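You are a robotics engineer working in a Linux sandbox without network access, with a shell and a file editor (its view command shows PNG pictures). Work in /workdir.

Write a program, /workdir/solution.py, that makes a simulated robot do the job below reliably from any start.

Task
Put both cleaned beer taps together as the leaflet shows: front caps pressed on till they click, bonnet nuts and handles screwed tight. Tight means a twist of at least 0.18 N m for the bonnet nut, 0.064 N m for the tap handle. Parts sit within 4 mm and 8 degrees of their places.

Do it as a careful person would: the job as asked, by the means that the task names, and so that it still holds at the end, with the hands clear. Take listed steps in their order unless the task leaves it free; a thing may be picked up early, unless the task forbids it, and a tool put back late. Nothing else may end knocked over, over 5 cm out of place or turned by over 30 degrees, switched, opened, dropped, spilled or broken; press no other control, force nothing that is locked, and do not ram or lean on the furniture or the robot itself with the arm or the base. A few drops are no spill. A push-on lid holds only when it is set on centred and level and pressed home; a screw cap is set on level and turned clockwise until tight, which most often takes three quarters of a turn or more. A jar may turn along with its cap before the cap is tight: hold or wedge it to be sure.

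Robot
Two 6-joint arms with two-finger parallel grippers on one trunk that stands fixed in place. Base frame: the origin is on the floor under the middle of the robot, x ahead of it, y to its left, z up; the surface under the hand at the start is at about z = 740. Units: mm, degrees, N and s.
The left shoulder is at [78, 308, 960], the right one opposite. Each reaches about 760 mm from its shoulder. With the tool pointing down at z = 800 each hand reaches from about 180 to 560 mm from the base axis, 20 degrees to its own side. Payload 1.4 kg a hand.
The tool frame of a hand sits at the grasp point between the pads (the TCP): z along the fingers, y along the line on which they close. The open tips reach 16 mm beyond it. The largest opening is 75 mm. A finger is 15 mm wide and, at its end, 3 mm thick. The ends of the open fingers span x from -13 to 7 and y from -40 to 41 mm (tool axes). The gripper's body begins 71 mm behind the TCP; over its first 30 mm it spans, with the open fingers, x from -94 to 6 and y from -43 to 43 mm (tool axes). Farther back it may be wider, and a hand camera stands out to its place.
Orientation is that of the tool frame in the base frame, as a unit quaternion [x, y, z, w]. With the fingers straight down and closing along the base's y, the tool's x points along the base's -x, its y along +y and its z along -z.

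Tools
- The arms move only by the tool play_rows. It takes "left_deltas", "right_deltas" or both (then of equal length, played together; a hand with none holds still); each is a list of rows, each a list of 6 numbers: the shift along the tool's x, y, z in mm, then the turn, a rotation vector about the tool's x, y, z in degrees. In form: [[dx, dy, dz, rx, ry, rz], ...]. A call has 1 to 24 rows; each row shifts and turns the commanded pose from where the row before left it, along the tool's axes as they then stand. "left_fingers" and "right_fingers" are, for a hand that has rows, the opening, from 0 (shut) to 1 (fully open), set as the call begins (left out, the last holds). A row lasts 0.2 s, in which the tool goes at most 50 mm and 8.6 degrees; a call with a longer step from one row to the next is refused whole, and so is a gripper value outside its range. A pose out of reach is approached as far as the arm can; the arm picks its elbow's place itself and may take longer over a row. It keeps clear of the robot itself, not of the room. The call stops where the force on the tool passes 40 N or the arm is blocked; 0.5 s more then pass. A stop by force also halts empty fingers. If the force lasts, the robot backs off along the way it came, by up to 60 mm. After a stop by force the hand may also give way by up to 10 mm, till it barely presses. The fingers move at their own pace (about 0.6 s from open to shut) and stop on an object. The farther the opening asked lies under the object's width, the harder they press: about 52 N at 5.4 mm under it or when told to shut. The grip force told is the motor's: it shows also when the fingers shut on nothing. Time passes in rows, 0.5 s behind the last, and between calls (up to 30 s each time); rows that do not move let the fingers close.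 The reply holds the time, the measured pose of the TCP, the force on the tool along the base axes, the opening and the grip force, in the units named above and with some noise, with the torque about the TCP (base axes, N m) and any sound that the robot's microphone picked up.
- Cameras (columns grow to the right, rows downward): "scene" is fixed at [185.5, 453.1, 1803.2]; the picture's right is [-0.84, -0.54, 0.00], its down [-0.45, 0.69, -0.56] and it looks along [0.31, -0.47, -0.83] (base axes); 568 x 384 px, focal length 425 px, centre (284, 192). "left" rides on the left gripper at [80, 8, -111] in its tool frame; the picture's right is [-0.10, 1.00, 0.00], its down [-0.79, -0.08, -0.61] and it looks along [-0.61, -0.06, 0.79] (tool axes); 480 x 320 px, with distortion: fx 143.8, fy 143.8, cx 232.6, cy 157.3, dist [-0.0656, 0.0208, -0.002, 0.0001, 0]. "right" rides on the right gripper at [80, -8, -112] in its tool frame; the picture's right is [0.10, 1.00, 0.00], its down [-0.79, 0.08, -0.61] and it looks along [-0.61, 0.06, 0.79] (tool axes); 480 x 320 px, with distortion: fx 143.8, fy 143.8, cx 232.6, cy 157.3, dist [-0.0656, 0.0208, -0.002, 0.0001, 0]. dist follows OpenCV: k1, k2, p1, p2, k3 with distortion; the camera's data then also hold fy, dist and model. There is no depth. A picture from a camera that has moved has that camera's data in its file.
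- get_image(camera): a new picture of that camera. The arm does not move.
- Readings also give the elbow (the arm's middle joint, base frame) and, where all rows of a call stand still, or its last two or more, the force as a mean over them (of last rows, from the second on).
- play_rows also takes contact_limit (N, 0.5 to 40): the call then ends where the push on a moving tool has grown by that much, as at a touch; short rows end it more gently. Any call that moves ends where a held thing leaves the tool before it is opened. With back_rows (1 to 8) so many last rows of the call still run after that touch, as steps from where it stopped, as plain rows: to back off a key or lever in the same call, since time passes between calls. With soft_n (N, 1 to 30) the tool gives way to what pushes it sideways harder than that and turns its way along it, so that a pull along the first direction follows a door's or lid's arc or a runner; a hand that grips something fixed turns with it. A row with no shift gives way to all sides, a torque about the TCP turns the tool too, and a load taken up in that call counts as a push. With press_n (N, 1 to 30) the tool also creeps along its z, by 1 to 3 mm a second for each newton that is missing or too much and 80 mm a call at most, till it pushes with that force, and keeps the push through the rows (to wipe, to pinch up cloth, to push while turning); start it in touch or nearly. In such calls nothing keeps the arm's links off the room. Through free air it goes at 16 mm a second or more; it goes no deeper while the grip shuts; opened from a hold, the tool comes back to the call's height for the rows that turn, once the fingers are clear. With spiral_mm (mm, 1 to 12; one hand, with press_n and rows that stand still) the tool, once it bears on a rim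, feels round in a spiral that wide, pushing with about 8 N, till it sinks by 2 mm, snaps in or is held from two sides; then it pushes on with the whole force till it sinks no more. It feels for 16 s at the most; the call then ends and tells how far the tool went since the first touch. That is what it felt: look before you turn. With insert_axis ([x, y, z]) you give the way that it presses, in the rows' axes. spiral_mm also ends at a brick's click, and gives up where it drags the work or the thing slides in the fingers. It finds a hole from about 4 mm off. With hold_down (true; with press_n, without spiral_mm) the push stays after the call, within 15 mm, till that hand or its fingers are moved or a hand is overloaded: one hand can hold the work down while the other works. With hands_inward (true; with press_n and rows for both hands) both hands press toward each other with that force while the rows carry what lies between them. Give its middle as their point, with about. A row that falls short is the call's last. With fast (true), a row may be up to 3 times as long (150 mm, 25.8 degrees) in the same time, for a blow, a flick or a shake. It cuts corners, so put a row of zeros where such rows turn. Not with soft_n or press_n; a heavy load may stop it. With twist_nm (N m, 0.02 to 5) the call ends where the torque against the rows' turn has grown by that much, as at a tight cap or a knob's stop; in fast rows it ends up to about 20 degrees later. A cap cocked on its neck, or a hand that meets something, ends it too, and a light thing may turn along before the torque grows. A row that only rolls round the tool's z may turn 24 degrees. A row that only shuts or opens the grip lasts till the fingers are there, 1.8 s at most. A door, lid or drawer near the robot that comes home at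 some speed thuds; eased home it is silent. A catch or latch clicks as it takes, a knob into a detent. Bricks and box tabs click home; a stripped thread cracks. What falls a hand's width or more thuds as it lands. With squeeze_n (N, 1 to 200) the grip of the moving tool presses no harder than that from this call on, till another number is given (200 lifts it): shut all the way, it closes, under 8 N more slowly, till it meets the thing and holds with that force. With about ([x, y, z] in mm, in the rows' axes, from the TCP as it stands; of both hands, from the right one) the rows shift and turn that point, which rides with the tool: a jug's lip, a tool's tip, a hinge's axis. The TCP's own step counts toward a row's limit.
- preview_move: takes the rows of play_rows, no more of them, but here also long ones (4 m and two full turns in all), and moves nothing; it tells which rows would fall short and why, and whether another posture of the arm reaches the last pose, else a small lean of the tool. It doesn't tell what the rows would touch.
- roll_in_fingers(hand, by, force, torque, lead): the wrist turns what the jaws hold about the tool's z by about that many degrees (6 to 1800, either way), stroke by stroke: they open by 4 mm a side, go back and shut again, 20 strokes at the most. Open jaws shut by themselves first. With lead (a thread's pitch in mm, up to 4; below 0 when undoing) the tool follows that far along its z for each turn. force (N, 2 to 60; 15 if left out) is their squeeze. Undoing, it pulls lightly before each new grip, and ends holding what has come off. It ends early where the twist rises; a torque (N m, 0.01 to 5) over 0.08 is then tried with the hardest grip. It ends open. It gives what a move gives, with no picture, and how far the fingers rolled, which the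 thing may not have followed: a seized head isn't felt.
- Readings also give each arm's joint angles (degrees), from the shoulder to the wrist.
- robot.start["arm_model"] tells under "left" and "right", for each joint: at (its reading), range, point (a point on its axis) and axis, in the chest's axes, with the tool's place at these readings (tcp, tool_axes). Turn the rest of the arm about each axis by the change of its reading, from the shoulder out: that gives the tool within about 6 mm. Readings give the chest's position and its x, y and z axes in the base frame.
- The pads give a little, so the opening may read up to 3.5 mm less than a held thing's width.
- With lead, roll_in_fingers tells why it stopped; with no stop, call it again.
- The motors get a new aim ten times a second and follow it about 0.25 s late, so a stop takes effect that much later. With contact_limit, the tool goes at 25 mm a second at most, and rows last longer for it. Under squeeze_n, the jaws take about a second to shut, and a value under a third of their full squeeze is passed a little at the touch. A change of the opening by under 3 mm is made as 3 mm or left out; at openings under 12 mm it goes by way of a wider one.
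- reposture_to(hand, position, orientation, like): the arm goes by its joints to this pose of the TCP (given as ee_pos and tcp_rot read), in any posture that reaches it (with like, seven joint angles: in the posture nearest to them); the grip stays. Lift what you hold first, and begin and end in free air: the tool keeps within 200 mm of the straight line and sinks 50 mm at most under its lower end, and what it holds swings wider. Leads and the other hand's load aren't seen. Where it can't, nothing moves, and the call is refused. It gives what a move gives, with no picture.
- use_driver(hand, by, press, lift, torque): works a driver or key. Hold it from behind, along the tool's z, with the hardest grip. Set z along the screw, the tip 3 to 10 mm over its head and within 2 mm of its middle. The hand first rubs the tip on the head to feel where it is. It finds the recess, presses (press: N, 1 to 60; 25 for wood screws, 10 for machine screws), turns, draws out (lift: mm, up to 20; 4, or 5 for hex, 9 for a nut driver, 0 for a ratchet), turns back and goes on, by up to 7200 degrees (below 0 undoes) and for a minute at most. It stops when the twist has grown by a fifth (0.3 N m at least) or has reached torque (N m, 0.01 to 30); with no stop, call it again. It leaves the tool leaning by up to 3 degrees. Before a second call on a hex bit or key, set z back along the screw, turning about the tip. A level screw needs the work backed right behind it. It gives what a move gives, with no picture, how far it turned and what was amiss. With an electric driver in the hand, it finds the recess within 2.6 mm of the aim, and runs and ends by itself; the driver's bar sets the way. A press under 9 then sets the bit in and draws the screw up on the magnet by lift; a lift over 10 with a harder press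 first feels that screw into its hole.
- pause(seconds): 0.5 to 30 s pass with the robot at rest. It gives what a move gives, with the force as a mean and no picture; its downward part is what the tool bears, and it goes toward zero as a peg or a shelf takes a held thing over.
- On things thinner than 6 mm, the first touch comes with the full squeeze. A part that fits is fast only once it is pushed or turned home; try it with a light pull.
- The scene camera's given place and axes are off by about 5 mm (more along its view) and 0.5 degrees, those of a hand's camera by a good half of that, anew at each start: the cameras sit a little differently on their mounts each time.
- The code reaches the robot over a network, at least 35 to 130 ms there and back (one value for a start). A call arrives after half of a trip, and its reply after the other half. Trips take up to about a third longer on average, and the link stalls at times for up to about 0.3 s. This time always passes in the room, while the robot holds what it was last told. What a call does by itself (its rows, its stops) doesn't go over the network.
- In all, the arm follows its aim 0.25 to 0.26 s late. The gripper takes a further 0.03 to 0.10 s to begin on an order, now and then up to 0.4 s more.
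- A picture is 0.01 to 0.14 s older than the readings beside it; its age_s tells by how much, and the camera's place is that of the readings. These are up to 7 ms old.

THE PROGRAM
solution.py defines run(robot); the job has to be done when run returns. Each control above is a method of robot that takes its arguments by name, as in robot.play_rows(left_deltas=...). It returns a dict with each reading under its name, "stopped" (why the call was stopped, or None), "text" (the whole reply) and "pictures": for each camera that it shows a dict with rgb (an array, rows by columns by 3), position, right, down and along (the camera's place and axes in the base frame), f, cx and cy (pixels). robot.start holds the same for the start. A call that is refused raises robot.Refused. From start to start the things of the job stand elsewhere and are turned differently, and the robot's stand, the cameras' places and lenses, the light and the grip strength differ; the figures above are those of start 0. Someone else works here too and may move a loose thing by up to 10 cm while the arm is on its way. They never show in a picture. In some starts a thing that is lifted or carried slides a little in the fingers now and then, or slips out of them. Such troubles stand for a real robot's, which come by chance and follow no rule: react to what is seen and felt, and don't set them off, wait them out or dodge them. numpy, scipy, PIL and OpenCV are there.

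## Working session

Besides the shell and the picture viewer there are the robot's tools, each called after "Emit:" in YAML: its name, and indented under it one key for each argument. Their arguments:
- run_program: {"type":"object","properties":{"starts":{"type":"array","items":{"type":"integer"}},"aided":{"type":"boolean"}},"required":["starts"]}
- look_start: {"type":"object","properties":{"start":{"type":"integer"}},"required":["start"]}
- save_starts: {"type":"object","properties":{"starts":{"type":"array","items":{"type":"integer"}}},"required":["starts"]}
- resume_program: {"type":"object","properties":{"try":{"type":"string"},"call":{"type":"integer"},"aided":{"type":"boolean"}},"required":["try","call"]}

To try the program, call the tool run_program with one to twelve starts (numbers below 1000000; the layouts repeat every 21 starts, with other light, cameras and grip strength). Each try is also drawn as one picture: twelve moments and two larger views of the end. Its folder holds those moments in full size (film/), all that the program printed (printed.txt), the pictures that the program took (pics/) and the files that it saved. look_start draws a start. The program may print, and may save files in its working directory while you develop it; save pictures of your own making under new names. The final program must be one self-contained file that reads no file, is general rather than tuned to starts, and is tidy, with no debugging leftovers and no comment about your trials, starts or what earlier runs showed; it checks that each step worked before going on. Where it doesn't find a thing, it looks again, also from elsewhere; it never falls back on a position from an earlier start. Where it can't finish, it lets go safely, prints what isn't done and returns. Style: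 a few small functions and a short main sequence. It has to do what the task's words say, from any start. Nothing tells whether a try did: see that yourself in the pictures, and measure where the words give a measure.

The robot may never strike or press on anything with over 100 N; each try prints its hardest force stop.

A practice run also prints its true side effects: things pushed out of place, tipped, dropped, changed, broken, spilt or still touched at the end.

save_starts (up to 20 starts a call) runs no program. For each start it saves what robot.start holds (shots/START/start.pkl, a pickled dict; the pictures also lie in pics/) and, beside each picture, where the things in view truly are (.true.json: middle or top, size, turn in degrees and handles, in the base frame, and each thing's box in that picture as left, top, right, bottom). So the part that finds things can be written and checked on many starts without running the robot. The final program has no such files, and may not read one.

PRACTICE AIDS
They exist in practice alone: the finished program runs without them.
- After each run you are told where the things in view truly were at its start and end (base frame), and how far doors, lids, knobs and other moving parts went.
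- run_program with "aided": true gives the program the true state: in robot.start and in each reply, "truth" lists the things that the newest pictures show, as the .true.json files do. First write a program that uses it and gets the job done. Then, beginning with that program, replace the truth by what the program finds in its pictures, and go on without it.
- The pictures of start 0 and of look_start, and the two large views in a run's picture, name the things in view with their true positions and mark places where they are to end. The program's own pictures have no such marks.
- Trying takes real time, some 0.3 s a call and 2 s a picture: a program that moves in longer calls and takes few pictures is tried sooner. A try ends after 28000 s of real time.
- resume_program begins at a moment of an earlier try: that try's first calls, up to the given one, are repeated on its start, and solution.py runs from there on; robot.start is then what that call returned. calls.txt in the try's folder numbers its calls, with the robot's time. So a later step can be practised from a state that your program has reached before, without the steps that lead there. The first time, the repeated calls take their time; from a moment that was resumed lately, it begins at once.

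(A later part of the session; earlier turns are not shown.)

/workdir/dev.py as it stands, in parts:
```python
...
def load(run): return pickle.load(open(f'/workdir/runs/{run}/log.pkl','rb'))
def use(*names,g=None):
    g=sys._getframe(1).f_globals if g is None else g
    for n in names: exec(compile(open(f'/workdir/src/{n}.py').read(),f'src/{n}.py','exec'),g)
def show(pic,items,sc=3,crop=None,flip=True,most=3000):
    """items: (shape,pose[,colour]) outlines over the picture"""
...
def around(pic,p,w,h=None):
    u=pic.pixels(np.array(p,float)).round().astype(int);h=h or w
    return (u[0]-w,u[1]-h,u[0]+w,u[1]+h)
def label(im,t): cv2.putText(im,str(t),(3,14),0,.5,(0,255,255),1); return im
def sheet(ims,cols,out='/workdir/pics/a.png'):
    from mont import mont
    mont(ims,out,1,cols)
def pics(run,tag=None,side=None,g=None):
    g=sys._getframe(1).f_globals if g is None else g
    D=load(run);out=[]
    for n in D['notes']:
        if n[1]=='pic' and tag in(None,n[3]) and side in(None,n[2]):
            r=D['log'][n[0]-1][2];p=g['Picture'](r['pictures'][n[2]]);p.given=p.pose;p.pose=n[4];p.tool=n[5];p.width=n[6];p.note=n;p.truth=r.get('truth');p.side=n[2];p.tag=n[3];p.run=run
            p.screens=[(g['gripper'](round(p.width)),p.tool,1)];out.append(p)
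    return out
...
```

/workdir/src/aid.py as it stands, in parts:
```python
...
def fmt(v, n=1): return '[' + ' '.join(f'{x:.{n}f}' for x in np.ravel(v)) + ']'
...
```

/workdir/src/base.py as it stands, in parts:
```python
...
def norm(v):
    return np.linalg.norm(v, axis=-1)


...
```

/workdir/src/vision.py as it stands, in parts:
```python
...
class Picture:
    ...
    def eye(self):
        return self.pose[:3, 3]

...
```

Emit:
run_program:
  starts: [64,66,67,69,70,71,72,75,78,79,81,82]
  aided: true

```text
start 64: the program ran to its end; ended at 144 s after 84 calls; force stops 0; side effects: none; picture: runs/028_start64/film.png
truly, at the start (base frame, mm): valve piston middle [375.0, 410.0, 767.0], turned -90.0 degrees; ball lever middle [445.0, 410.0, 788.0], turned -90.0 degrees; ball washer middle [507.0, 464.0, 746.0], turned 47.0 degrees; brass collar middle [416.0, 85.0, 746.0], turned 18.0 degrees; beer badge middle [517.0, 310.0, 787.0], turned -90.0 degrees; valve piston middle [375.0, -190.0, 767.0], turned -90.0 degrees; ball lever middle [445.0, -190.0, 788.0], turned -90.0 degrees; ball washer middle [382.0, -304.0, 756.0], turned 84.0 degrees; brass collar middle [488.0, -78.0, 749.0], turned -104.0 degrees; water badge middle [517.0, -290.0, 787.0], turned -90.0 degrees; front cap middle [379.0, 302.0, 763.0], turned -81.0 degrees; bonnet nut middle [471.0, 300.0, 761.0], turned -76.0 degrees; tap handle middle [506.0, 385.0, 761.0], turned -19.0 degrees; front cap middle [358.0, -226.0, 763.0], turned -84.0 degrees; bonnet nut middle [446.0, -259.0, 761.0], turned -142.0 degrees; tap handle middle [517.0, -190.0, 797.0], turned -90.0 degrees
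truly, at the end (base frame, mm): valve piston middle [375.0, 410.0, 767.0], turned -90.0 degrees; ball lever middle [445.0, 410.0, 788.0], turned -90.0 degrees; ball washer middle [507.0, 464.0, 746.0], turned 47.0 degrees; brass collar middle [416.0, 85.0, 746.0], turned 18.0 degrees; beer badge middle [517.0, 310.0, 787.0], turned -90.0 degrees; valve piston middle [375.0, -190.0, 767.0], turned -90.0 degrees; ball lever middle [445.0, -190.0, 788.0], turned -90.0 degrees; ball washer middle [382.0, -304.0, 756.0], turned 84.0 degrees; brass collar middle [488.0, -78.0, 749.0], turned -104.0 degrees; water badge middle [517.0, -290.0, 787.0], turned -90.0 degrees; front cap middle [379.0, 302.0, 763.0], turned -81.0 degrees; bonnet nut middle [471.0, 300.0, 761.0], turned -76.0 degrees; tap handle middle [506.0, 385.0, 761.0], turned -19.0 degrees; front cap middle [358.0, -226.0, 763.0], turned -84.0 degrees; bonnet nut middle [446.0, -259.0, 761.0], turned -142.0 degrees; tap handle middle [517.0, -190.0, 797.0], turned -90.0 degrees
no view -1 110 20
no view brass collar [-17 -128 9] -35
no view brass collar [-17 -128 9] 0
no view brass collar [-17 -128 9] 35
0.63 0.66 0.66 0.68 16
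real 190 cpu 10

start 66: the program ran to its end; ended at 156 s after 85 calls; force stops 0; side effects: none; picture: runs/028_start66/film.png
truly, at the start (base frame, mm): valve piston middle [372.0, 360.0, 767.0], turned -90.0 degrees; ball lever middle [445.0, 360.0, 788.0], turned -90.0 degrees; brass collar middle [621.0, 333.0, 746.0], turned -155.0 degrees; beer badge middle [517.0, 260.0, 787.0], turned -90.0 degrees; valve piston middle [375.0, -240.0, 767.0], turned -90.0 degrees; ball lever middle [445.0, -240.0, 788.0], turned -90.0 degrees; brass collar middle [332.0, -279.0, 756.0], turned -93.0 degrees; water badge middle [517.0, -340.0, 787.0], turned -90.0 degrees; front cap middle [420.0, 312.0, 763.0], turned -85.0 degrees; bonnet nut middle [410.0, 243.0, 761.0], turned -88.0 degrees; tap handle middle [499.0, 315.0, 761.0], turned -97.0 degrees; front cap middle [377.0, -326.0, 763.0], turned -60.0 degrees; bonnet nut middle [465.0, -292.0, 761.0], turned -127.0 degrees; tap handle middle [517.0, -240.0, 797.0], turned -90.0 degrees
truly, at the end (base frame, mm): valve piston middle [372.0, 360.0, 767.0], turned -90.0 degrees; ball lever middle [445.0, 360.0, 788.0], turned -90.0 degrees; ball washer middle [539.0, 85.0, 752.0], turned 96.0 degrees; brass collar middle [621.0, 333.0, 746.0], turned -155.0 degrees; beer badge middle [517.0, 260.0, 787.0], turned -90.0 degrees; valve piston middle [375.0, -240.0, 767.0], turned -90.0 degrees; ball lever middle [445.0, -240.0, 788.0], turned -90.0 degrees; ball washer middle [400.0, -115.0, 746.0], turned -148.0 degrees; brass collar middle [332.0, -279.0, 756.0], turned -93.0 degrees; water badge middle [517.0, -340.0, 787.0], turned -90.0 degrees; front cap middle [420.0, 312.0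, 763.0], turned -85.0 degrees; bonnet nut middle [410.0, 243.0, 761.0], turned -88.0 degrees; tap handle middle [499.0, 315.0, 761.0], turned -97.0 degrees; front cap middle [377.0, -326.0, 763.0], turned -60.0 degrees; bonnet nut middle [465.0, -292.0, 761.0], turned -127.0 degrees; tap handle middle [517.0, -240.0, 797.0], turned -90.0 degrees
no view 1 110 20
no view -1 110 20
no view ball washer [34 85 12] -35
no view ball washer [34 85 12] 0
no view ball washer [34 85 12] 35
0.64 0.67 0.60 0.61 16
real 200 cpu 9

start 67: the program ran to its end; ended at 157 s after 84 calls; force stops 0; side effects: none; picture: runs/028_start67/film.png
truly, at the start (base frame, mm): valve piston middle [375.0, 410.0, 767.0], turned -90.0 degrees; ball lever middle [445.0, 410.0, 788.0], turned -90.0 degrees; ball washer middle [345.0, 352.0, 756.0], turned -72.0 degrees; beer badge middle [517.0, 310.0, 787.0], turned -90.0 degrees; valve piston middle [375.0, -190.0, 767.0], turned -90.0 degrees; ball lever middle [445.0, -190.0, 788.0], turned -90.0 degrees; water badge middle [517.0, -290.0, 787.0], turned -90.0 degrees; front cap middle [382.0, 350.0, 768.0], turned -90.0 degrees; bonnet nut middle [381.0, 301.0, 761.0], turned -101.0 degrees; tap handle middle [436.0, 333.0, 761.0], turned -91.0 degrees; front cap middle [353.0, -282.0, 760.0], turned 11.0 degrees; bonnet nut middle [476.0, -318.0, 761.0], turned -66.0 degrees; tap handle middle [498.0, -227.0, 761.0], turned 87.0 degrees
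truly, at the end (base frame, mm): valve piston middle [375.0, 410.0, 767.0], turned -90.0 degrees; ball lever middle [445.0, 410.0, 788.0], turned -90.0 degrees; ball washer middle [345.0, 352.0, 756.0], turned -72.0 degrees; brass collar middle [644.0, 78.0, 746.0], turned -4.0 degrees; beer badge middle [517.0, 310.0, 787.0], turned -90.0 degrees; valve piston middle [375.0, -190.0, 767.0], turned -90.0 degrees; ball lever middle [445.0, -190.0, 788.0], turned -90.0 degrees; water badge middle [517.0, -290.0, 787.0], turned -90.0 degrees; front cap middle [382.0, 350.0, 768.0], turned -90.0 degrees; bonnet nut middle [381.0, 301.0, 761.0], turned -101.0 degrees; tap handle middle [436.0, 333.0, 761.0], turned -91.0 degrees; front cap middle [353.0, -282.0, 760.0], turned 11.0 degrees; bonnet nut middle [476.0, -318.0, 761.0], turned -66.0 degrees; tap handle middle [498.0, -227.0, 761.0], turned 87.0 degrees
no view -1 110 20
no view brass collar [139 28 6] -35
no view brass collar [139 28 6] 0
no view brass collar [139 28 6] 35
no view ball washer [66 -171 6] -35
no view ball washer [66 -171 6] 0
no view ball washer [66 -171 6] 35
0.60 0.61 0.59 0.63 16
real 205 cpu 10

start 69: the program ran to its end; ended at 174 s after 97 calls; force stops 0; side effects: none; picture: runs/028_start69/film.png
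truly, at the start (base frame, mm): valve piston middle [425.0, 360.0, 767.0], turned -90.0 degrees; ball lever middle [495.0, 360.0, 788.0], turned -90.0 degrees; ball washer middle [518.0, 422.0, 746.0], turned -21.0 degrees; brass collar middle [369.0, 219.0, 746.0], turned 107.0 degrees; beer badge middle [567.0, 260.0, 787.0], turned -90.0 degrees; valve piston middle [425.0, -239.0, 767.0], turned -88.0 degrees; ball lever middle [495.0, -240.0, 788.0], turned -90.0 degrees; brass collar middle [620.0, -290.0, 746.0], turned 155.0 degrees; water badge middle [567.0, -340.0, 787.0], turned -90.0 degrees; front cap middle [407.0, 330.0, 764.0], turned -87.0 degrees; bonnet nut middle [480.0, 248.0, 761.0], turned -76.0 degrees; tap handle middle [580.0, 303.0, 761.0], turned 104.0 degrees; front cap middle [427.0, -258.0, 763.0], turned 92.0 degrees; bonnet nut middle [472.0, -355.0, 761.0], turned -119.0 degrees; tap handle middle [567.0, -269.0, 761.0], turned 48.0 degrees
truly, at the end (base frame, mm): valve piston middle [425.0, 360.0, 767.0], turned -90.0 degrees; ball lever middle [495.0, 360.0, 788.0], turned -90.0 degrees; ball washer middle [518.0, 422.0, 746.0], turned -21.0 degrees; brass collar middle [369.0, 219.0, 746.0], turned 107.0 degrees; beer badge middle [567.0, 260.0, 787.0], turned -90.0 degrees; valve piston middle [425.0, -239.0, 767.0], turned -88.0 degrees; ball lever middle [495.0, -240.0, 788.0], turned -90.0 degrees; ball washer middle [435.0, -106.0, 746.0], turned -39.0 degrees; brass collar middle [620.0, -290.0, 746.0], turned 155.0 degrees; water badge middle [567.0, -340.0, 787.0], turned -90.0 degrees; front cap middle [407.0, 330.0, 764.0], turned -87.0 degrees; bonnet nut middle [480.0, 248.0, 761.0], turned -76.0 degrees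; tap handle middle [580.0, 303.0, 761.0], turned 104.0 degrees; front cap middle [427.0, -258.0, 763.0], turned 92.0 degrees; bonnet nut middle [472.0, -355.0, 761.0], turned -119.0 degrees; tap handle middle [567.0, -269.0, 761.0], turned 48.0 degrees
no view 1 110 20
no view -1 110 20
0.64 0.66 0.54 0.57 16
real 229 cpu 12

start 70: the program ran to its end; ended at 166 s after 92 calls; force stops 0; side effects: none; picture: runs/028_start70/film.png
truly, at the start (base frame, mm): valve piston middle [425.0, 260.0, 767.0], turned -90.0 degrees; ball lever middle [495.0, 260.0, 788.0], turned -90.0 degrees; brass collar middle [448.0, -26.0, 746.0], turned 169.0 degrees; beer badge middle [567.0, 160.0, 787.0], turned -90.0 degrees; valve piston middle [425.0, -340.0, 767.0], turned -90.0 degrees; ball lever middle [495.0, -340.0, 788.0], turned -90.0 degrees; ball washer middle [325.0, -545.0, 746.0], turned -141.0 degrees; brass collar middle [447.0, -158.0, 746.0], turned -122.0 degrees; water badge middle [567.0, -440.0, 787.0], turned -90.0 degrees; front cap middle [422.0, 154.0, 764.0], turned 66.0 degrees; bonnet nut middle [483.0, 176.0, 761.0], turned 1.0 degrees; tap handle middle [578.0, 250.0, 761.0], turned 113.0 degrees; front cap middle [489.0, -382.0, 763.0], turned -103.0 degrees; bonnet nut middle [478.0, -446.0, 761.0], turned -89.0 degrees; tap handle middle [578.0, -367.0, 761.0], turned -104.0 degrees
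truly, at the end (base frame, mm): valve piston middle [425.0, 260.0, 767.0], turned -90.0 degrees; ball lever middle [495.0, 260.0, 788.0], turned -90.0 degrees; ball washer middle [645.0, 134.0, 746.0], turned -155.0 degrees; brass collar middle [448.0, -26.0, 746.0], turned 169.0 degrees; beer badge middle [567.0, 160.0, 787.0], turned -90.0 degrees; valve piston middle [425.0, -340.0, 767.0], turned -90.0 degrees; ball lever middle [495.0, -340.0, 788.0], turned -90.0 degrees; ball washer middle [325.0, -545.0, 746.0], turned -141.0 degrees; brass collar middle [447.0, -158.0, 746.0], turned -122.0 degrees; water badge middle [567.0, -440.0, 787.0], turned -90.0 degrees; front cap middle [422.0, 154.0, 764.0], turned 66.0 degrees; bonnet nut middle [483.0, 176.0, 761.0], turned 1.0 degrees; tap handle middle [578.0, 250.0, 761.0], turned 113.0 degrees; front cap middle [489.0, -382.0, 763.0], turned -103.0 degrees; bonnet nut middle [478.0, -446.0, 761.0], turned -89.0 degrees; tap handle middle [578.0, -367.0, 761.0], turned -104.0 degrees
no view 1 110 20
no view -1 110 20
no view ball washer [90 234 6] -35
no view ball washer [90 234 6] 35
0.61 0.64 0.64 0.66 16
real 211 cpu 9

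start 71: the program ran to its end; ended at 101 s after 59 calls; force stops 0; side effects: none; picture: runs/028_start71/film.png
truly, at the start (base frame, mm): valve piston middle [375.0, 360.0, 767.0], turned -90.0 degrees; ball lever middle [445.0, 360.0, 788.0], turned -90.0 degrees; brass collar middle [424.0, 439.0, 746.0], turned 24.0 degrees; beer badge middle [517.0, 260.0, 787.0], turned -90.0 degrees; valve piston middle [375.0, -239.0, 767.0], turned -87.0 degrees; ball lever middle [445.0, -240.0, 788.0], turned -90.0 degrees; ball washer middle [431.0, -41.0, 746.0], turned -65.0 degrees; brass collar middle [604.0, -282.0, 746.0], turned 122.0 degrees; water badge middle [517.0, -340.0, 787.0], turned -90.0 degrees; front cap middle [451.0, 239.0, 763.0], turned -120.0 degrees; bonnet nut middle [438.0, 289.0, 761.0], turned -92.0 degrees; tap handle middle [487.0, 336.0, 761.0], turned -93.0 degrees; front cap middle [410.0, -256.0, 763.0], turned 76.0 degrees; bonnet nut middle [423.0, -349.0, 761.0], turned -79.0 degrees; tap handle middle [507.0, -274.0, 761.0], turned 33.0 degrees
truly, at the end (base frame, mm): valve piston middle [375.0, 360.0, 767.0], turned -90.0 degrees; ball lever middle [445.0, 360.0, 788.0], turned -90.0 degrees; ball washer middle [656.0, 125.0, 746.0], turned -73.0 degrees; beer badge middle [517.0, 260.0, 787.0], turned -90.0 degrees; valve piston middle [375.0, -239.0, 767.0], turned -87.0 degrees; ball lever middle [445.0, -240.0, 788.0], turned -90.0 degrees; ball washer middle [431.0, -41.0, 746.0], turned -65.0 degrees; brass collar middle [604.0, -282.0, 746.0], turned 122.0 degrees; water badge middle [517.0, -340.0, 787.0], turned -90.0 degrees; front cap middle [396.0, 246.0, 764.0], turned -84.0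 degrees; bonnet nut middle [438.0, 289.0, 761.0], turned -92.0 degrees; tap handle middle [487.0, 336.0, 761.0], turned -93.0 degrees; front cap middle [410.0, -256.0, 763.0], turned 76.0 degrees; bonnet nut middle [423.0, -349.0, 761.0], turned -79.0 degrees; tap handle middle [507.0, -274.0, 761.0], turned 33.0 degrees
no view 1 110 20
no view -1 110 20
no view ball washer [151 125 6] -35
no view ball washer [151 125 6] 35
Traceback (most recent call last):
  File "solution.py", line 861, in run
    try: main(R)
         ~~~~^^^
  File "solution.py", line 1031, in main
    b.travel(a, home(a))
    ~~~~~~~~^^^^^^^^^^^^
  File "solution.py", line 713, in travel
    raise Trouble("no clear way")
<run_path>.Trouble: no clear way
real 136 cpu 7

start 72: the program ran to its end; ended at 97 s after 61 calls; force stops 0; side effects: none; picture: runs/028_start72/film.png
truly, at the start (base frame, mm): valve piston middle [375.0, 260.0, 767.0], turned -90.0 degrees; ball lever middle [445.0, 260.0, 788.0], turned -90.0 degrees; ball washer middle [459.0, -42.0, 746.0], turned 1.0 degrees; brass collar middle [443.0, -6.0, 746.0], turned -164.0 degrees; beer badge middle [517.0, 160.0, 787.0], turned -90.0 degrees; valve piston middle [375.0, -340.0, 767.0], turned -90.0 degrees; ball lever middle [445.0, -340.0, 788.0], turned -90.0 degrees; ball washer middle [552.0, -292.0, 748.0], turned -179.0 degrees; brass collar middle [589.0, -390.0, 746.0], turned 140.0 degrees; water badge middle [517.0, -440.0, 787.0], turned -90.0 degrees; front cap middle [426.0, 203.0, 763.0], turned -102.0 degrees; bonnet nut middle [421.0, 148.0, 761.0], turned 11.0 degrees; tap handle middle [537.0, 234.0, 761.0], turned 69.0 degrees; front cap middle [366.0, -441.0, 763.0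], turned -88.0 degrees; bonnet nut middle [442.0, -420.0, 761.0], turned -72.0 degrees; tap handle middle [517.0, -340.0, 797.0], turned -90.0 degrees
truly, at the end (base frame, mm): valve piston middle [375.0, 260.0, 767.0], turned -90.0 degrees; ball lever middle [445.0, 260.0, 788.0], turned -90.0 degrees; ball washer middle [459.0, -42.0, 746.0], turned 1.0 degrees; brass collar middle [443.0, -6.0, 746.0], turned -164.0 degrees; beer badge middle [517.0, 160.0, 787.0], turned -90.0 degrees; valve piston middle [375.0, -340.0, 767.0], turned -90.0 degrees; ball lever middle [445.0, -340.0, 788.0], turned -90.0 degrees; ball washer middle [552.0, -292.0, 748.0], turned -179.0 degrees; brass collar middle [589.0, -390.0, 746.0], turned 140.0 degrees; water badge middle [517.0, -440.0, 787.0], turned -90.0 degrees; front cap middle [426.0, 203.0, 763.0], turned -102.0 degrees; bonnet nut middle [421.0, 148.0, 761.0], turned 11.0 degrees; tap handle middle [537.0, 234.0, 761.0], turned 69.0 degrees; front cap middle [366.0, -441.0, 763.0], turned -88.0 degrees; bonnet nut middle [442.0, -420.0, 761.0], turned -72.0 degrees; tap handle middle [517.0, -340.0, 797.0], turned -90.0 degrees
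no view 1 110 20
no view -1 110 20
Traceback (most recent call last):
  File "solution.py", line 861, in run
    try: main(R)
         ~~~~^^^
  File "solution.py", line 1031, in main
    b.travel(a, home(a))
    ~~~~~~~~^^^^^^^^^^^^
  File "solution.py", line 713, in travel
    raise Trouble("no clear way")
<run_path>.Trouble: no clear way
real 140 cpu 7

start 75: the program ran to its end; ended at 158 s after 91 calls; force stops 0; side effects: none; picture: runs/028_start75/film.png
truly, at the start (base frame, mm): valve piston middle [375.0, 310.0, 767.0], turned -90.0 degrees; ball lever middle [445.0, 310.0, 788.0], turned -90.0 degrees; brass collar middle [674.0, 248.0, 746.0], turned 92.0 degrees; beer badge middle [517.0, 210.0, 787.0], turned -90.0 degrees; valve piston middle [375.0, -290.0, 767.0], turned -90.0 degrees; ball lever middle [445.0, -290.0, 788.0], turned -90.0 degrees; ball washer middle [429.0, -174.0, 746.0], turned 48.0 degrees; brass collar middle [279.0, -182.0, 746.0], turned 164.0 degrees; water badge middle [517.0, -390.0, 787.0], turned -90.0 degrees; front cap middle [387.0, 219.0, 763.0], turned -80.0 degrees; bonnet nut middle [453.0, 224.0, 761.0], turned -76.0 degrees; tap handle middle [502.0, 319.0, 761.0], turned -126.0 degrees; front cap middle [484.0, -339.0, 763.0], turned -102.0 degrees; bonnet nut middle [436.0, -399.0, 761.0], turned -60.0 degrees; tap handle middle [517.0, -290.0, 797.0], turned -90.0 degrees
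truly, at the end (base frame, mm): valve piston middle [375.0, 310.0, 767.0], turned -90.0 degrees; ball lever middle [445.0, 310.0, 788.0], turned -90.0 degrees; ball washer middle [619.0, 304.0, 746.0], turned -74.0 degrees; beer badge middle [517.0, 210.0, 787.0], turned -90.0 degrees; valve piston middle [375.0, -290.0, 767.0], turned -90.0 degrees; ball lever middle [445.0, -290.0, 788.0], turned -90.0 degrees; ball washer middle [429.0, -174.0, 746.0], turned 48.0 degrees; brass collar middle [279.0, -182.0, 746.0], turned 164.0 degrees; water badge middle [517.0, -390.0, 787.0], turned -90.0 degrees; front cap middle [387.0, 219.0, 763.0], turned -80.0 degrees; bonnet nut middle [453.0, 224.0, 761.0], turned -76.0 degrees; tap handle middle [502.0, 319.0, 761.0], turned -126.0 degrees; front cap middle [484.0, -339.0, 763.0], turned -102.0 degrees; bonnet nut middle [436.0, -399.0, 761.0], turned -60.0 degrees; tap handle middle [517.0, -290.0, 797.0], turned -90.0 degrees
no view 1 110 20
0.60 0.63 0.63 0.64 16
real 215 cpu 11

start 78: the program ran to its end; ended at 173 s after 96 calls; force stops 0; side effects: none; picture: runs/028_start78/film.png
truly, at the start (base frame, mm): valve piston middle [425.0, 360.0, 767.0], turned -90.0 degrees; ball lever middle [495.0, 360.0, 788.0], turned -90.0 degrees; ball washer middle [501.0, -148.0, 746.0], turned 135.0 degrees; brass collar middle [426.0, 104.0, 746.0], turned 3.0 degrees; beer badge middle [567.0, 260.0, 787.0], turned -90.0 degrees; valve piston middle [425.0, -240.0, 767.0], turned -90.0 degrees; ball lever middle [495.0, -240.0, 788.0], turned -90.0 degrees; ball washer middle [316.0, -311.0, 746.0], turned 164.0 degrees; brass collar middle [618.0, -391.0, 751.0], turned 127.0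 degrees; water badge middle [567.0, -340.0, 787.0], turned -90.0 degrees; front cap middle [482.0, 313.0, 763.0], turned -80.0 degrees; bonnet nut middle [504.0, 248.0, 761.0], turned -93.0 degrees; tap handle middle [590.0, 334.0, 761.0], turned -65.0 degrees; front cap middle [413.0, -333.0, 763.0], turned -75.0 degrees; bonnet nut middle [482.0, -320.0, 761.0], turned -116.0 degrees; tap handle middle [562.0, -278.0, 761.0], turned -62.0 degrees
truly, at the end (base frame, mm): valve piston middle [425.0, 360.0, 767.0], turned -90.0 degrees; ball lever middle [495.0, 360.0, 788.0], turned -90.0 degrees; ball washer middle [501.0, -148.0, 746.0], turned 135.0 degrees; brass collar middle [426.0, 104.0, 746.0], turned 3.0 degrees; beer badge middle [567.0, 260.0, 787.0], turned -90.0 degrees; valve piston middle [425.0, -240.0, 767.0], turned -90.0 degrees; ball lever middle [495.0, -240.0, 788.0], turned -90.0 degrees; ball washer middle [316.0, -311.0, 746.0], turned 164.0 degrees; brass collar middle [618.0, -391.0, 751.0], turned 127.0 degrees; water badge middle [567.0, -340.0, 787.0], turned -90.0 degrees; front cap middle [482.0, 313.0, 763.0], turned -80.0 degrees; bonnet nut middle [504.0, 248.0, 761.0], turned -93.0 degrees; tap handle middle [590.0, 334.0, 761.0], turned -65.0 degrees; front cap middle [413.0, -333.0, 763.0], turned -75.0 degrees; bonnet nut middle [482.0, -320.0, 761.0], turned -116.0 degrees; tap handle middle [562.0, -278.0, 761.0], turned -62.0 degrees
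no view 1 110 20
no view -1 110 20
0.55 0.56 0.65 0.67 16
real 223 cpu 9

start 79: the program ran to its end; ended at 161 s after 83 calls; force stops 0; side effects: none; picture: runs/028_start79/film.png
truly, at the start (base frame, mm): valve piston middle [375.0, 310.0, 767.0], turned -90.0 degrees; ball lever middle [445.0, 310.0, 788.0], turned -90.0 degrees; ball washer middle [518.0, 118.0, 746.0], turned -164.0 degrees; brass collar middle [369.0, 43.0, 746.0], turned 7.0 degrees; beer badge middle [517.0, 210.0, 787.0], turned -90.0 degrees; valve piston middle [375.0, -290.0, 767.0], turned -90.0 degrees; ball lever middle [445.0, -290.0, 788.0], turned -90.0 degrees; ball washer middle [459.0, -122.0, 746.0], turned 26.0 degrees; brass collar middle [513.0, -447.0, 756.0], turned 170.0 degrees; water badge middle [517.0, -390.0, 787.0], turned -90.0 degrees; front cap middle [375.0, 220.0, 763.0], turned -82.0 degrees; bonnet nut middle [457.0, 180.0, 761.0], turned 1.0 degrees; tap handle middle [500.0, 300.0, 761.0], turned 100.0 degrees; front cap middle [408.0, -341.0, 763.0], turned -91.0 degrees; bonnet nut middle [389.0, -404.0, 761.0], turned -105.0 degrees; tap handle middle [514.0, -333.0, 761.0], turned 142.0 degrees
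truly, at the end (base frame, mm): valve piston middle [375.0, 310.0, 767.0], turned -90.0 degrees; ball lever middle [445.0, 310.0, 788.0], turned -90.0 degrees; ball washer middle [518.0, 118.0, 746.0], turned -164.0 degrees; brass collar middle [369.0, 43.0, 746.0], turned 7.0 degrees; beer badge middle [517.0, 210.0, 787.0], turned -90.0 degrees; valve piston middle [375.0, -290.0, 767.0], turned -90.0 degrees; ball lever middle [445.0, -290.0, 788.0], turned -90.0 degrees; ball washer middle [459.0, -122.0, 746.0], turned 26.0 degrees; brass collar middle [513.0, -447.0, 756.0], turned 170.0 degrees; water badge middle [517.0, -390.0, 787.0], turned -90.0 degrees; front cap middle [375.0, 220.0, 763.0], turned -82.0 degrees; bonnet nut middle [457.0, 180.0, 761.0], turned 1.0 degrees; tap handle middle [500.0, 300.0, 761.0], turned 100.0 degrees; front cap middle [408.0, -341.0, 763.0], turned -91.0 degrees; bonnet nut middle [389.0, -404.0, 761.0], turned -105.0 degrees; tap handle middle [514.0, -333.0, 761.0], turned 142.0 degrees
no view 1 110 20
no view -1 110 20
no view ball washer [13 168 6] -35
no view ball washer [13 168 6] 35
no view brass collar [-136 93 6] -35
no view brass collar [-136 93 6] 0
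no view brass collar [-136 93 6] 35
no view ball washer [-46 -72 6] -35
no view ball washer [-46 -72 6] 35
0.57 0.59 0.61 0.63 16
real 208 cpu 16

start 81: the program ran to its end; ended at 88 s after 53 calls; force stops 0; side effects: none; picture: runs/028_start81/film.png
truly, at the start (base frame, mm): valve piston middle [375.0, 410.0, 767.0], turned -91.0 degrees; ball lever middle [445.0, 410.0, 788.0], turned -90.0 degrees; ball washer middle [288.0, 302.0, 746.0], turned 132.0 degrees; beer badge middle [517.0, 310.0, 787.0], turned -90.0 degrees; valve piston middle [375.0, -190.0, 767.0], turned -90.0 degrees; ball lever middle [445.0, -190.0, 788.0], turned -90.0 degrees; ball washer middle [312.0, 115.0, 746.0], turned 176.0 degrees; brass collar middle [424.0, -55.0, 746.0], turned -2.0 degrees; water badge middle [517.0, -290.0, 787.0], turned -90.0 degrees; front cap middle [358.0, 380.0, 760.0], turned -164.0 degrees; bonnet nut middle [455.0, 347.0, 761.0], turned 141.0 degrees; tap handle middle [517.0, 410.0, 797.0], turned -90.0 degrees; front cap middle [376.0, -283.0, 763.0], turned -75.0 degrees; bonnet nut middle [465.0, -248.0, 761.0], turned -32.0 degrees; tap handle middle [517.0, -190.0, 797.0], turned -90.0 degrees
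truly, at the end (base frame, mm): valve piston middle [375.0, 410.0, 767.0], turned -91.0 degrees; ball lever middle [445.0, 410.0, 788.0], turned -90.0 degrees; brass collar middle [597.0, 264.0, 746.0], turned -158.0 degrees; beer badge middle [517.0, 310.0, 787.0], turned -90.0 degrees; valve piston middle [375.0, -190.0, 767.0], turned -90.0 degrees; ball lever middle [445.0, -190.0, 788.0], turned -90.0 degrees; ball washer middle [312.0, 115.0, 746.0], turned 176.0 degrees; brass collar middle [424.0, -55.0, 746.0], turned -2.0 degrees; water badge middle [517.0, -290.0, 787.0], turned -90.0 degrees; front cap middle [358.0, 380.0, 760.0], turned -164.0 degrees; bonnet nut middle [455.0, 347.0, 761.0], turned 141.0 degrees; tap handle middle [517.0, 410.0, 797.0], turned -90.0 degrees; front cap middle [376.0, -283.0, 763.0], turned -75.0 degrees; bonnet nut middle [465.0, -248.0, 761.0], turned -32.0 degrees; tap handle middle [517.0, -190.0, 797.0], turned -90.0 degrees
no view 1 110 20
no view -1 110 20
no view brass collar [92 214 6] -35
no view ball washer [-193 65 6] -35
no view ball washer [-193 65 6] 0
no view ball washer [-193 65 6] 35
Traceback (most recent call last):
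  File "solution.py", line 861, in run
    try: main(R)
         ~~~~^^^
  File "solution.py", line 1031, in main
    b.travel(a, home(a))
    ~~~~~~~~^^^^^^^^^^^^
  File "solution.py", line 713, in travel
    raise Trouble("no clear way")
<run_path>.Trouble: no clear way
real 130 cpu 14

start 82: the program ran to its end; ended at 139 s after 82 calls; force stops 0; side effects: none; picture: runs/028_start82/film.png
truly, at the start (base frame, mm): valve piston middle [375.0, 359.0, 767.0], turned -69.0 degrees; ball lever middle [445.0, 360.0, 788.0], turned -90.0 degrees; ball washer middle [307.0, 52.0, 746.0], turned 107.0 degrees; brass collar middle [427.0, 147.0, 746.0], turned -158.0 degrees; beer badge middle [517.0, 260.0, 787.0], turned -90.0 degrees; valve piston middle [375.0, -240.0, 767.0], turned -90.0 degrees; ball lever middle [445.0, -240.0, 788.0], turned -90.0 degrees; ball washer middle [477.0, 12.0, 748.0], turned -90.0 degrees; brass collar middle [317.0, -113.0, 746.0], turned -104.0 degrees; water badge middle [517.0, -340.0, 787.0], turned -90.0 degrees; front cap middle [393.0, 249.0, 763.0], turned -91.0 degrees; bonnet nut middle [455.0, 288.0, 761.0], turned -116.0 degrees; tap handle middle [517.0, 360.0, 797.0], turned -90.0 degrees; front cap middle [393.0, -299.0, 768.0], turned -83.0 degrees; bonnet nut middle [442.0, -349.0, 761.0], turned -91.0 degrees; tap handle middle [539.0, -271.0, 761.0], turned -109.0 degrees
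truly, at the end (base frame, mm): valve piston middle [375.0, 359.0, 767.0], turned -69.0 degrees; ball lever middle [445.0, 360.0, 788.0], turned -90.0 degrees; ball washer middle [307.0, 52.0, 746.0], turned 107.0 degrees; brass collar middle [427.0, 147.0, 746.0], turned -158.0 degrees; beer badge middle [517.0, 260.0, 787.0], turned -90.0 degrees; valve piston middle [375.0, -240.0, 767.0], turned -90.0 degrees; ball lever middle [445.0, -240.0, 788.0], turned -90.0 degrees; ball washer middle [477.0, 12.0, 748.0], turned -90.0 degrees; brass collar middle [317.0, -113.0, 746.0], turned -104.0 degrees; water badge middle [517.0, -340.0, 787.0], turned -90.0 degrees; front cap middle [393.0, 249.0, 763.0], turned -91.0 degrees; bonnet nut middle [455.0, 288.0, 761.0], turned -116.0 degrees; tap handle middle [517.0, 360.0, 797.0], turned -90.0 degrees; front cap middle [393.0, -299.0, 768.0], turned -83.0 degrees; bonnet nut middle [442.0, -349.0, 761.0], turned -91.0 degrees; tap handle middle [539.0, -271.0, 761.0], turned -109.0 degrees
no view 1 110 20
no view -1 110 20
no view ball washer [-28 12 8] -35
no view ball washer [-28 12 8] 0
no view ball washer [-28 12 8] 35
0.61 0.64 0.63 0.64 16
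real 189 cpu 8
```

```bash
cd /workdir; export OMP_NUM_THREADS=1 OPENBLAS_NUM_THREADS=1
cat >> dev.py <<'EOF'
def nears(run):
    """[(kind, true pose, pictures)]"""
    g=sys._getframe(1).f_globals;P=pics(run,'near',g=g);D=load(run);O=D['notes'][0][2];out={}
    K={k.name:k for k in g['KINDS'].values()}
    for n,p in zip([n for n in D['notes'] if n[1]=='target'],P):
        p.screens.append((g['STATION'],np.eye(4),-1))
        T=[g['true_pose'](t,O) for t in p.truth if g['KINDS'].get(t['name']) is K[n[2]]]
        T=[t for t in T if np.linalg.norm(t[:3,3]-n[3][:3,3])<5]
        if T: out.setdefault((n[2],tuple(n[3][:3,3])),(K[n[2]],T[0],[]))[2].append(p)
    return list(out.values())
R28=['028_start%d'%s for s in (64,66,67,69,70,71,72,75,78,79,81,82)]
EOF
cat > t43.py <<'EOF'
from dev import *
use('base','vision','models','arm','move','bench','aid','find')
ims=[];kind=globals()[sys.argv[1]];w=int(sys.argv[2])
for run in R28:
    for k,Tt,V in nears(run):
        if k is not kind: continue
        for i,p in enumerate((V*3)[:3]):
            for o in ([],[(k.shape,Tt)]): ims.append(show(p,o,64/w,around(p,Tt[:3,3],w),most=100))
        label(ims[-6],run[-2:]+fmt(Tt[:3,2]))
sheet(ims[:132],12)
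EOF
python3 t43.py CAP 32
```

```text
(no output)
```

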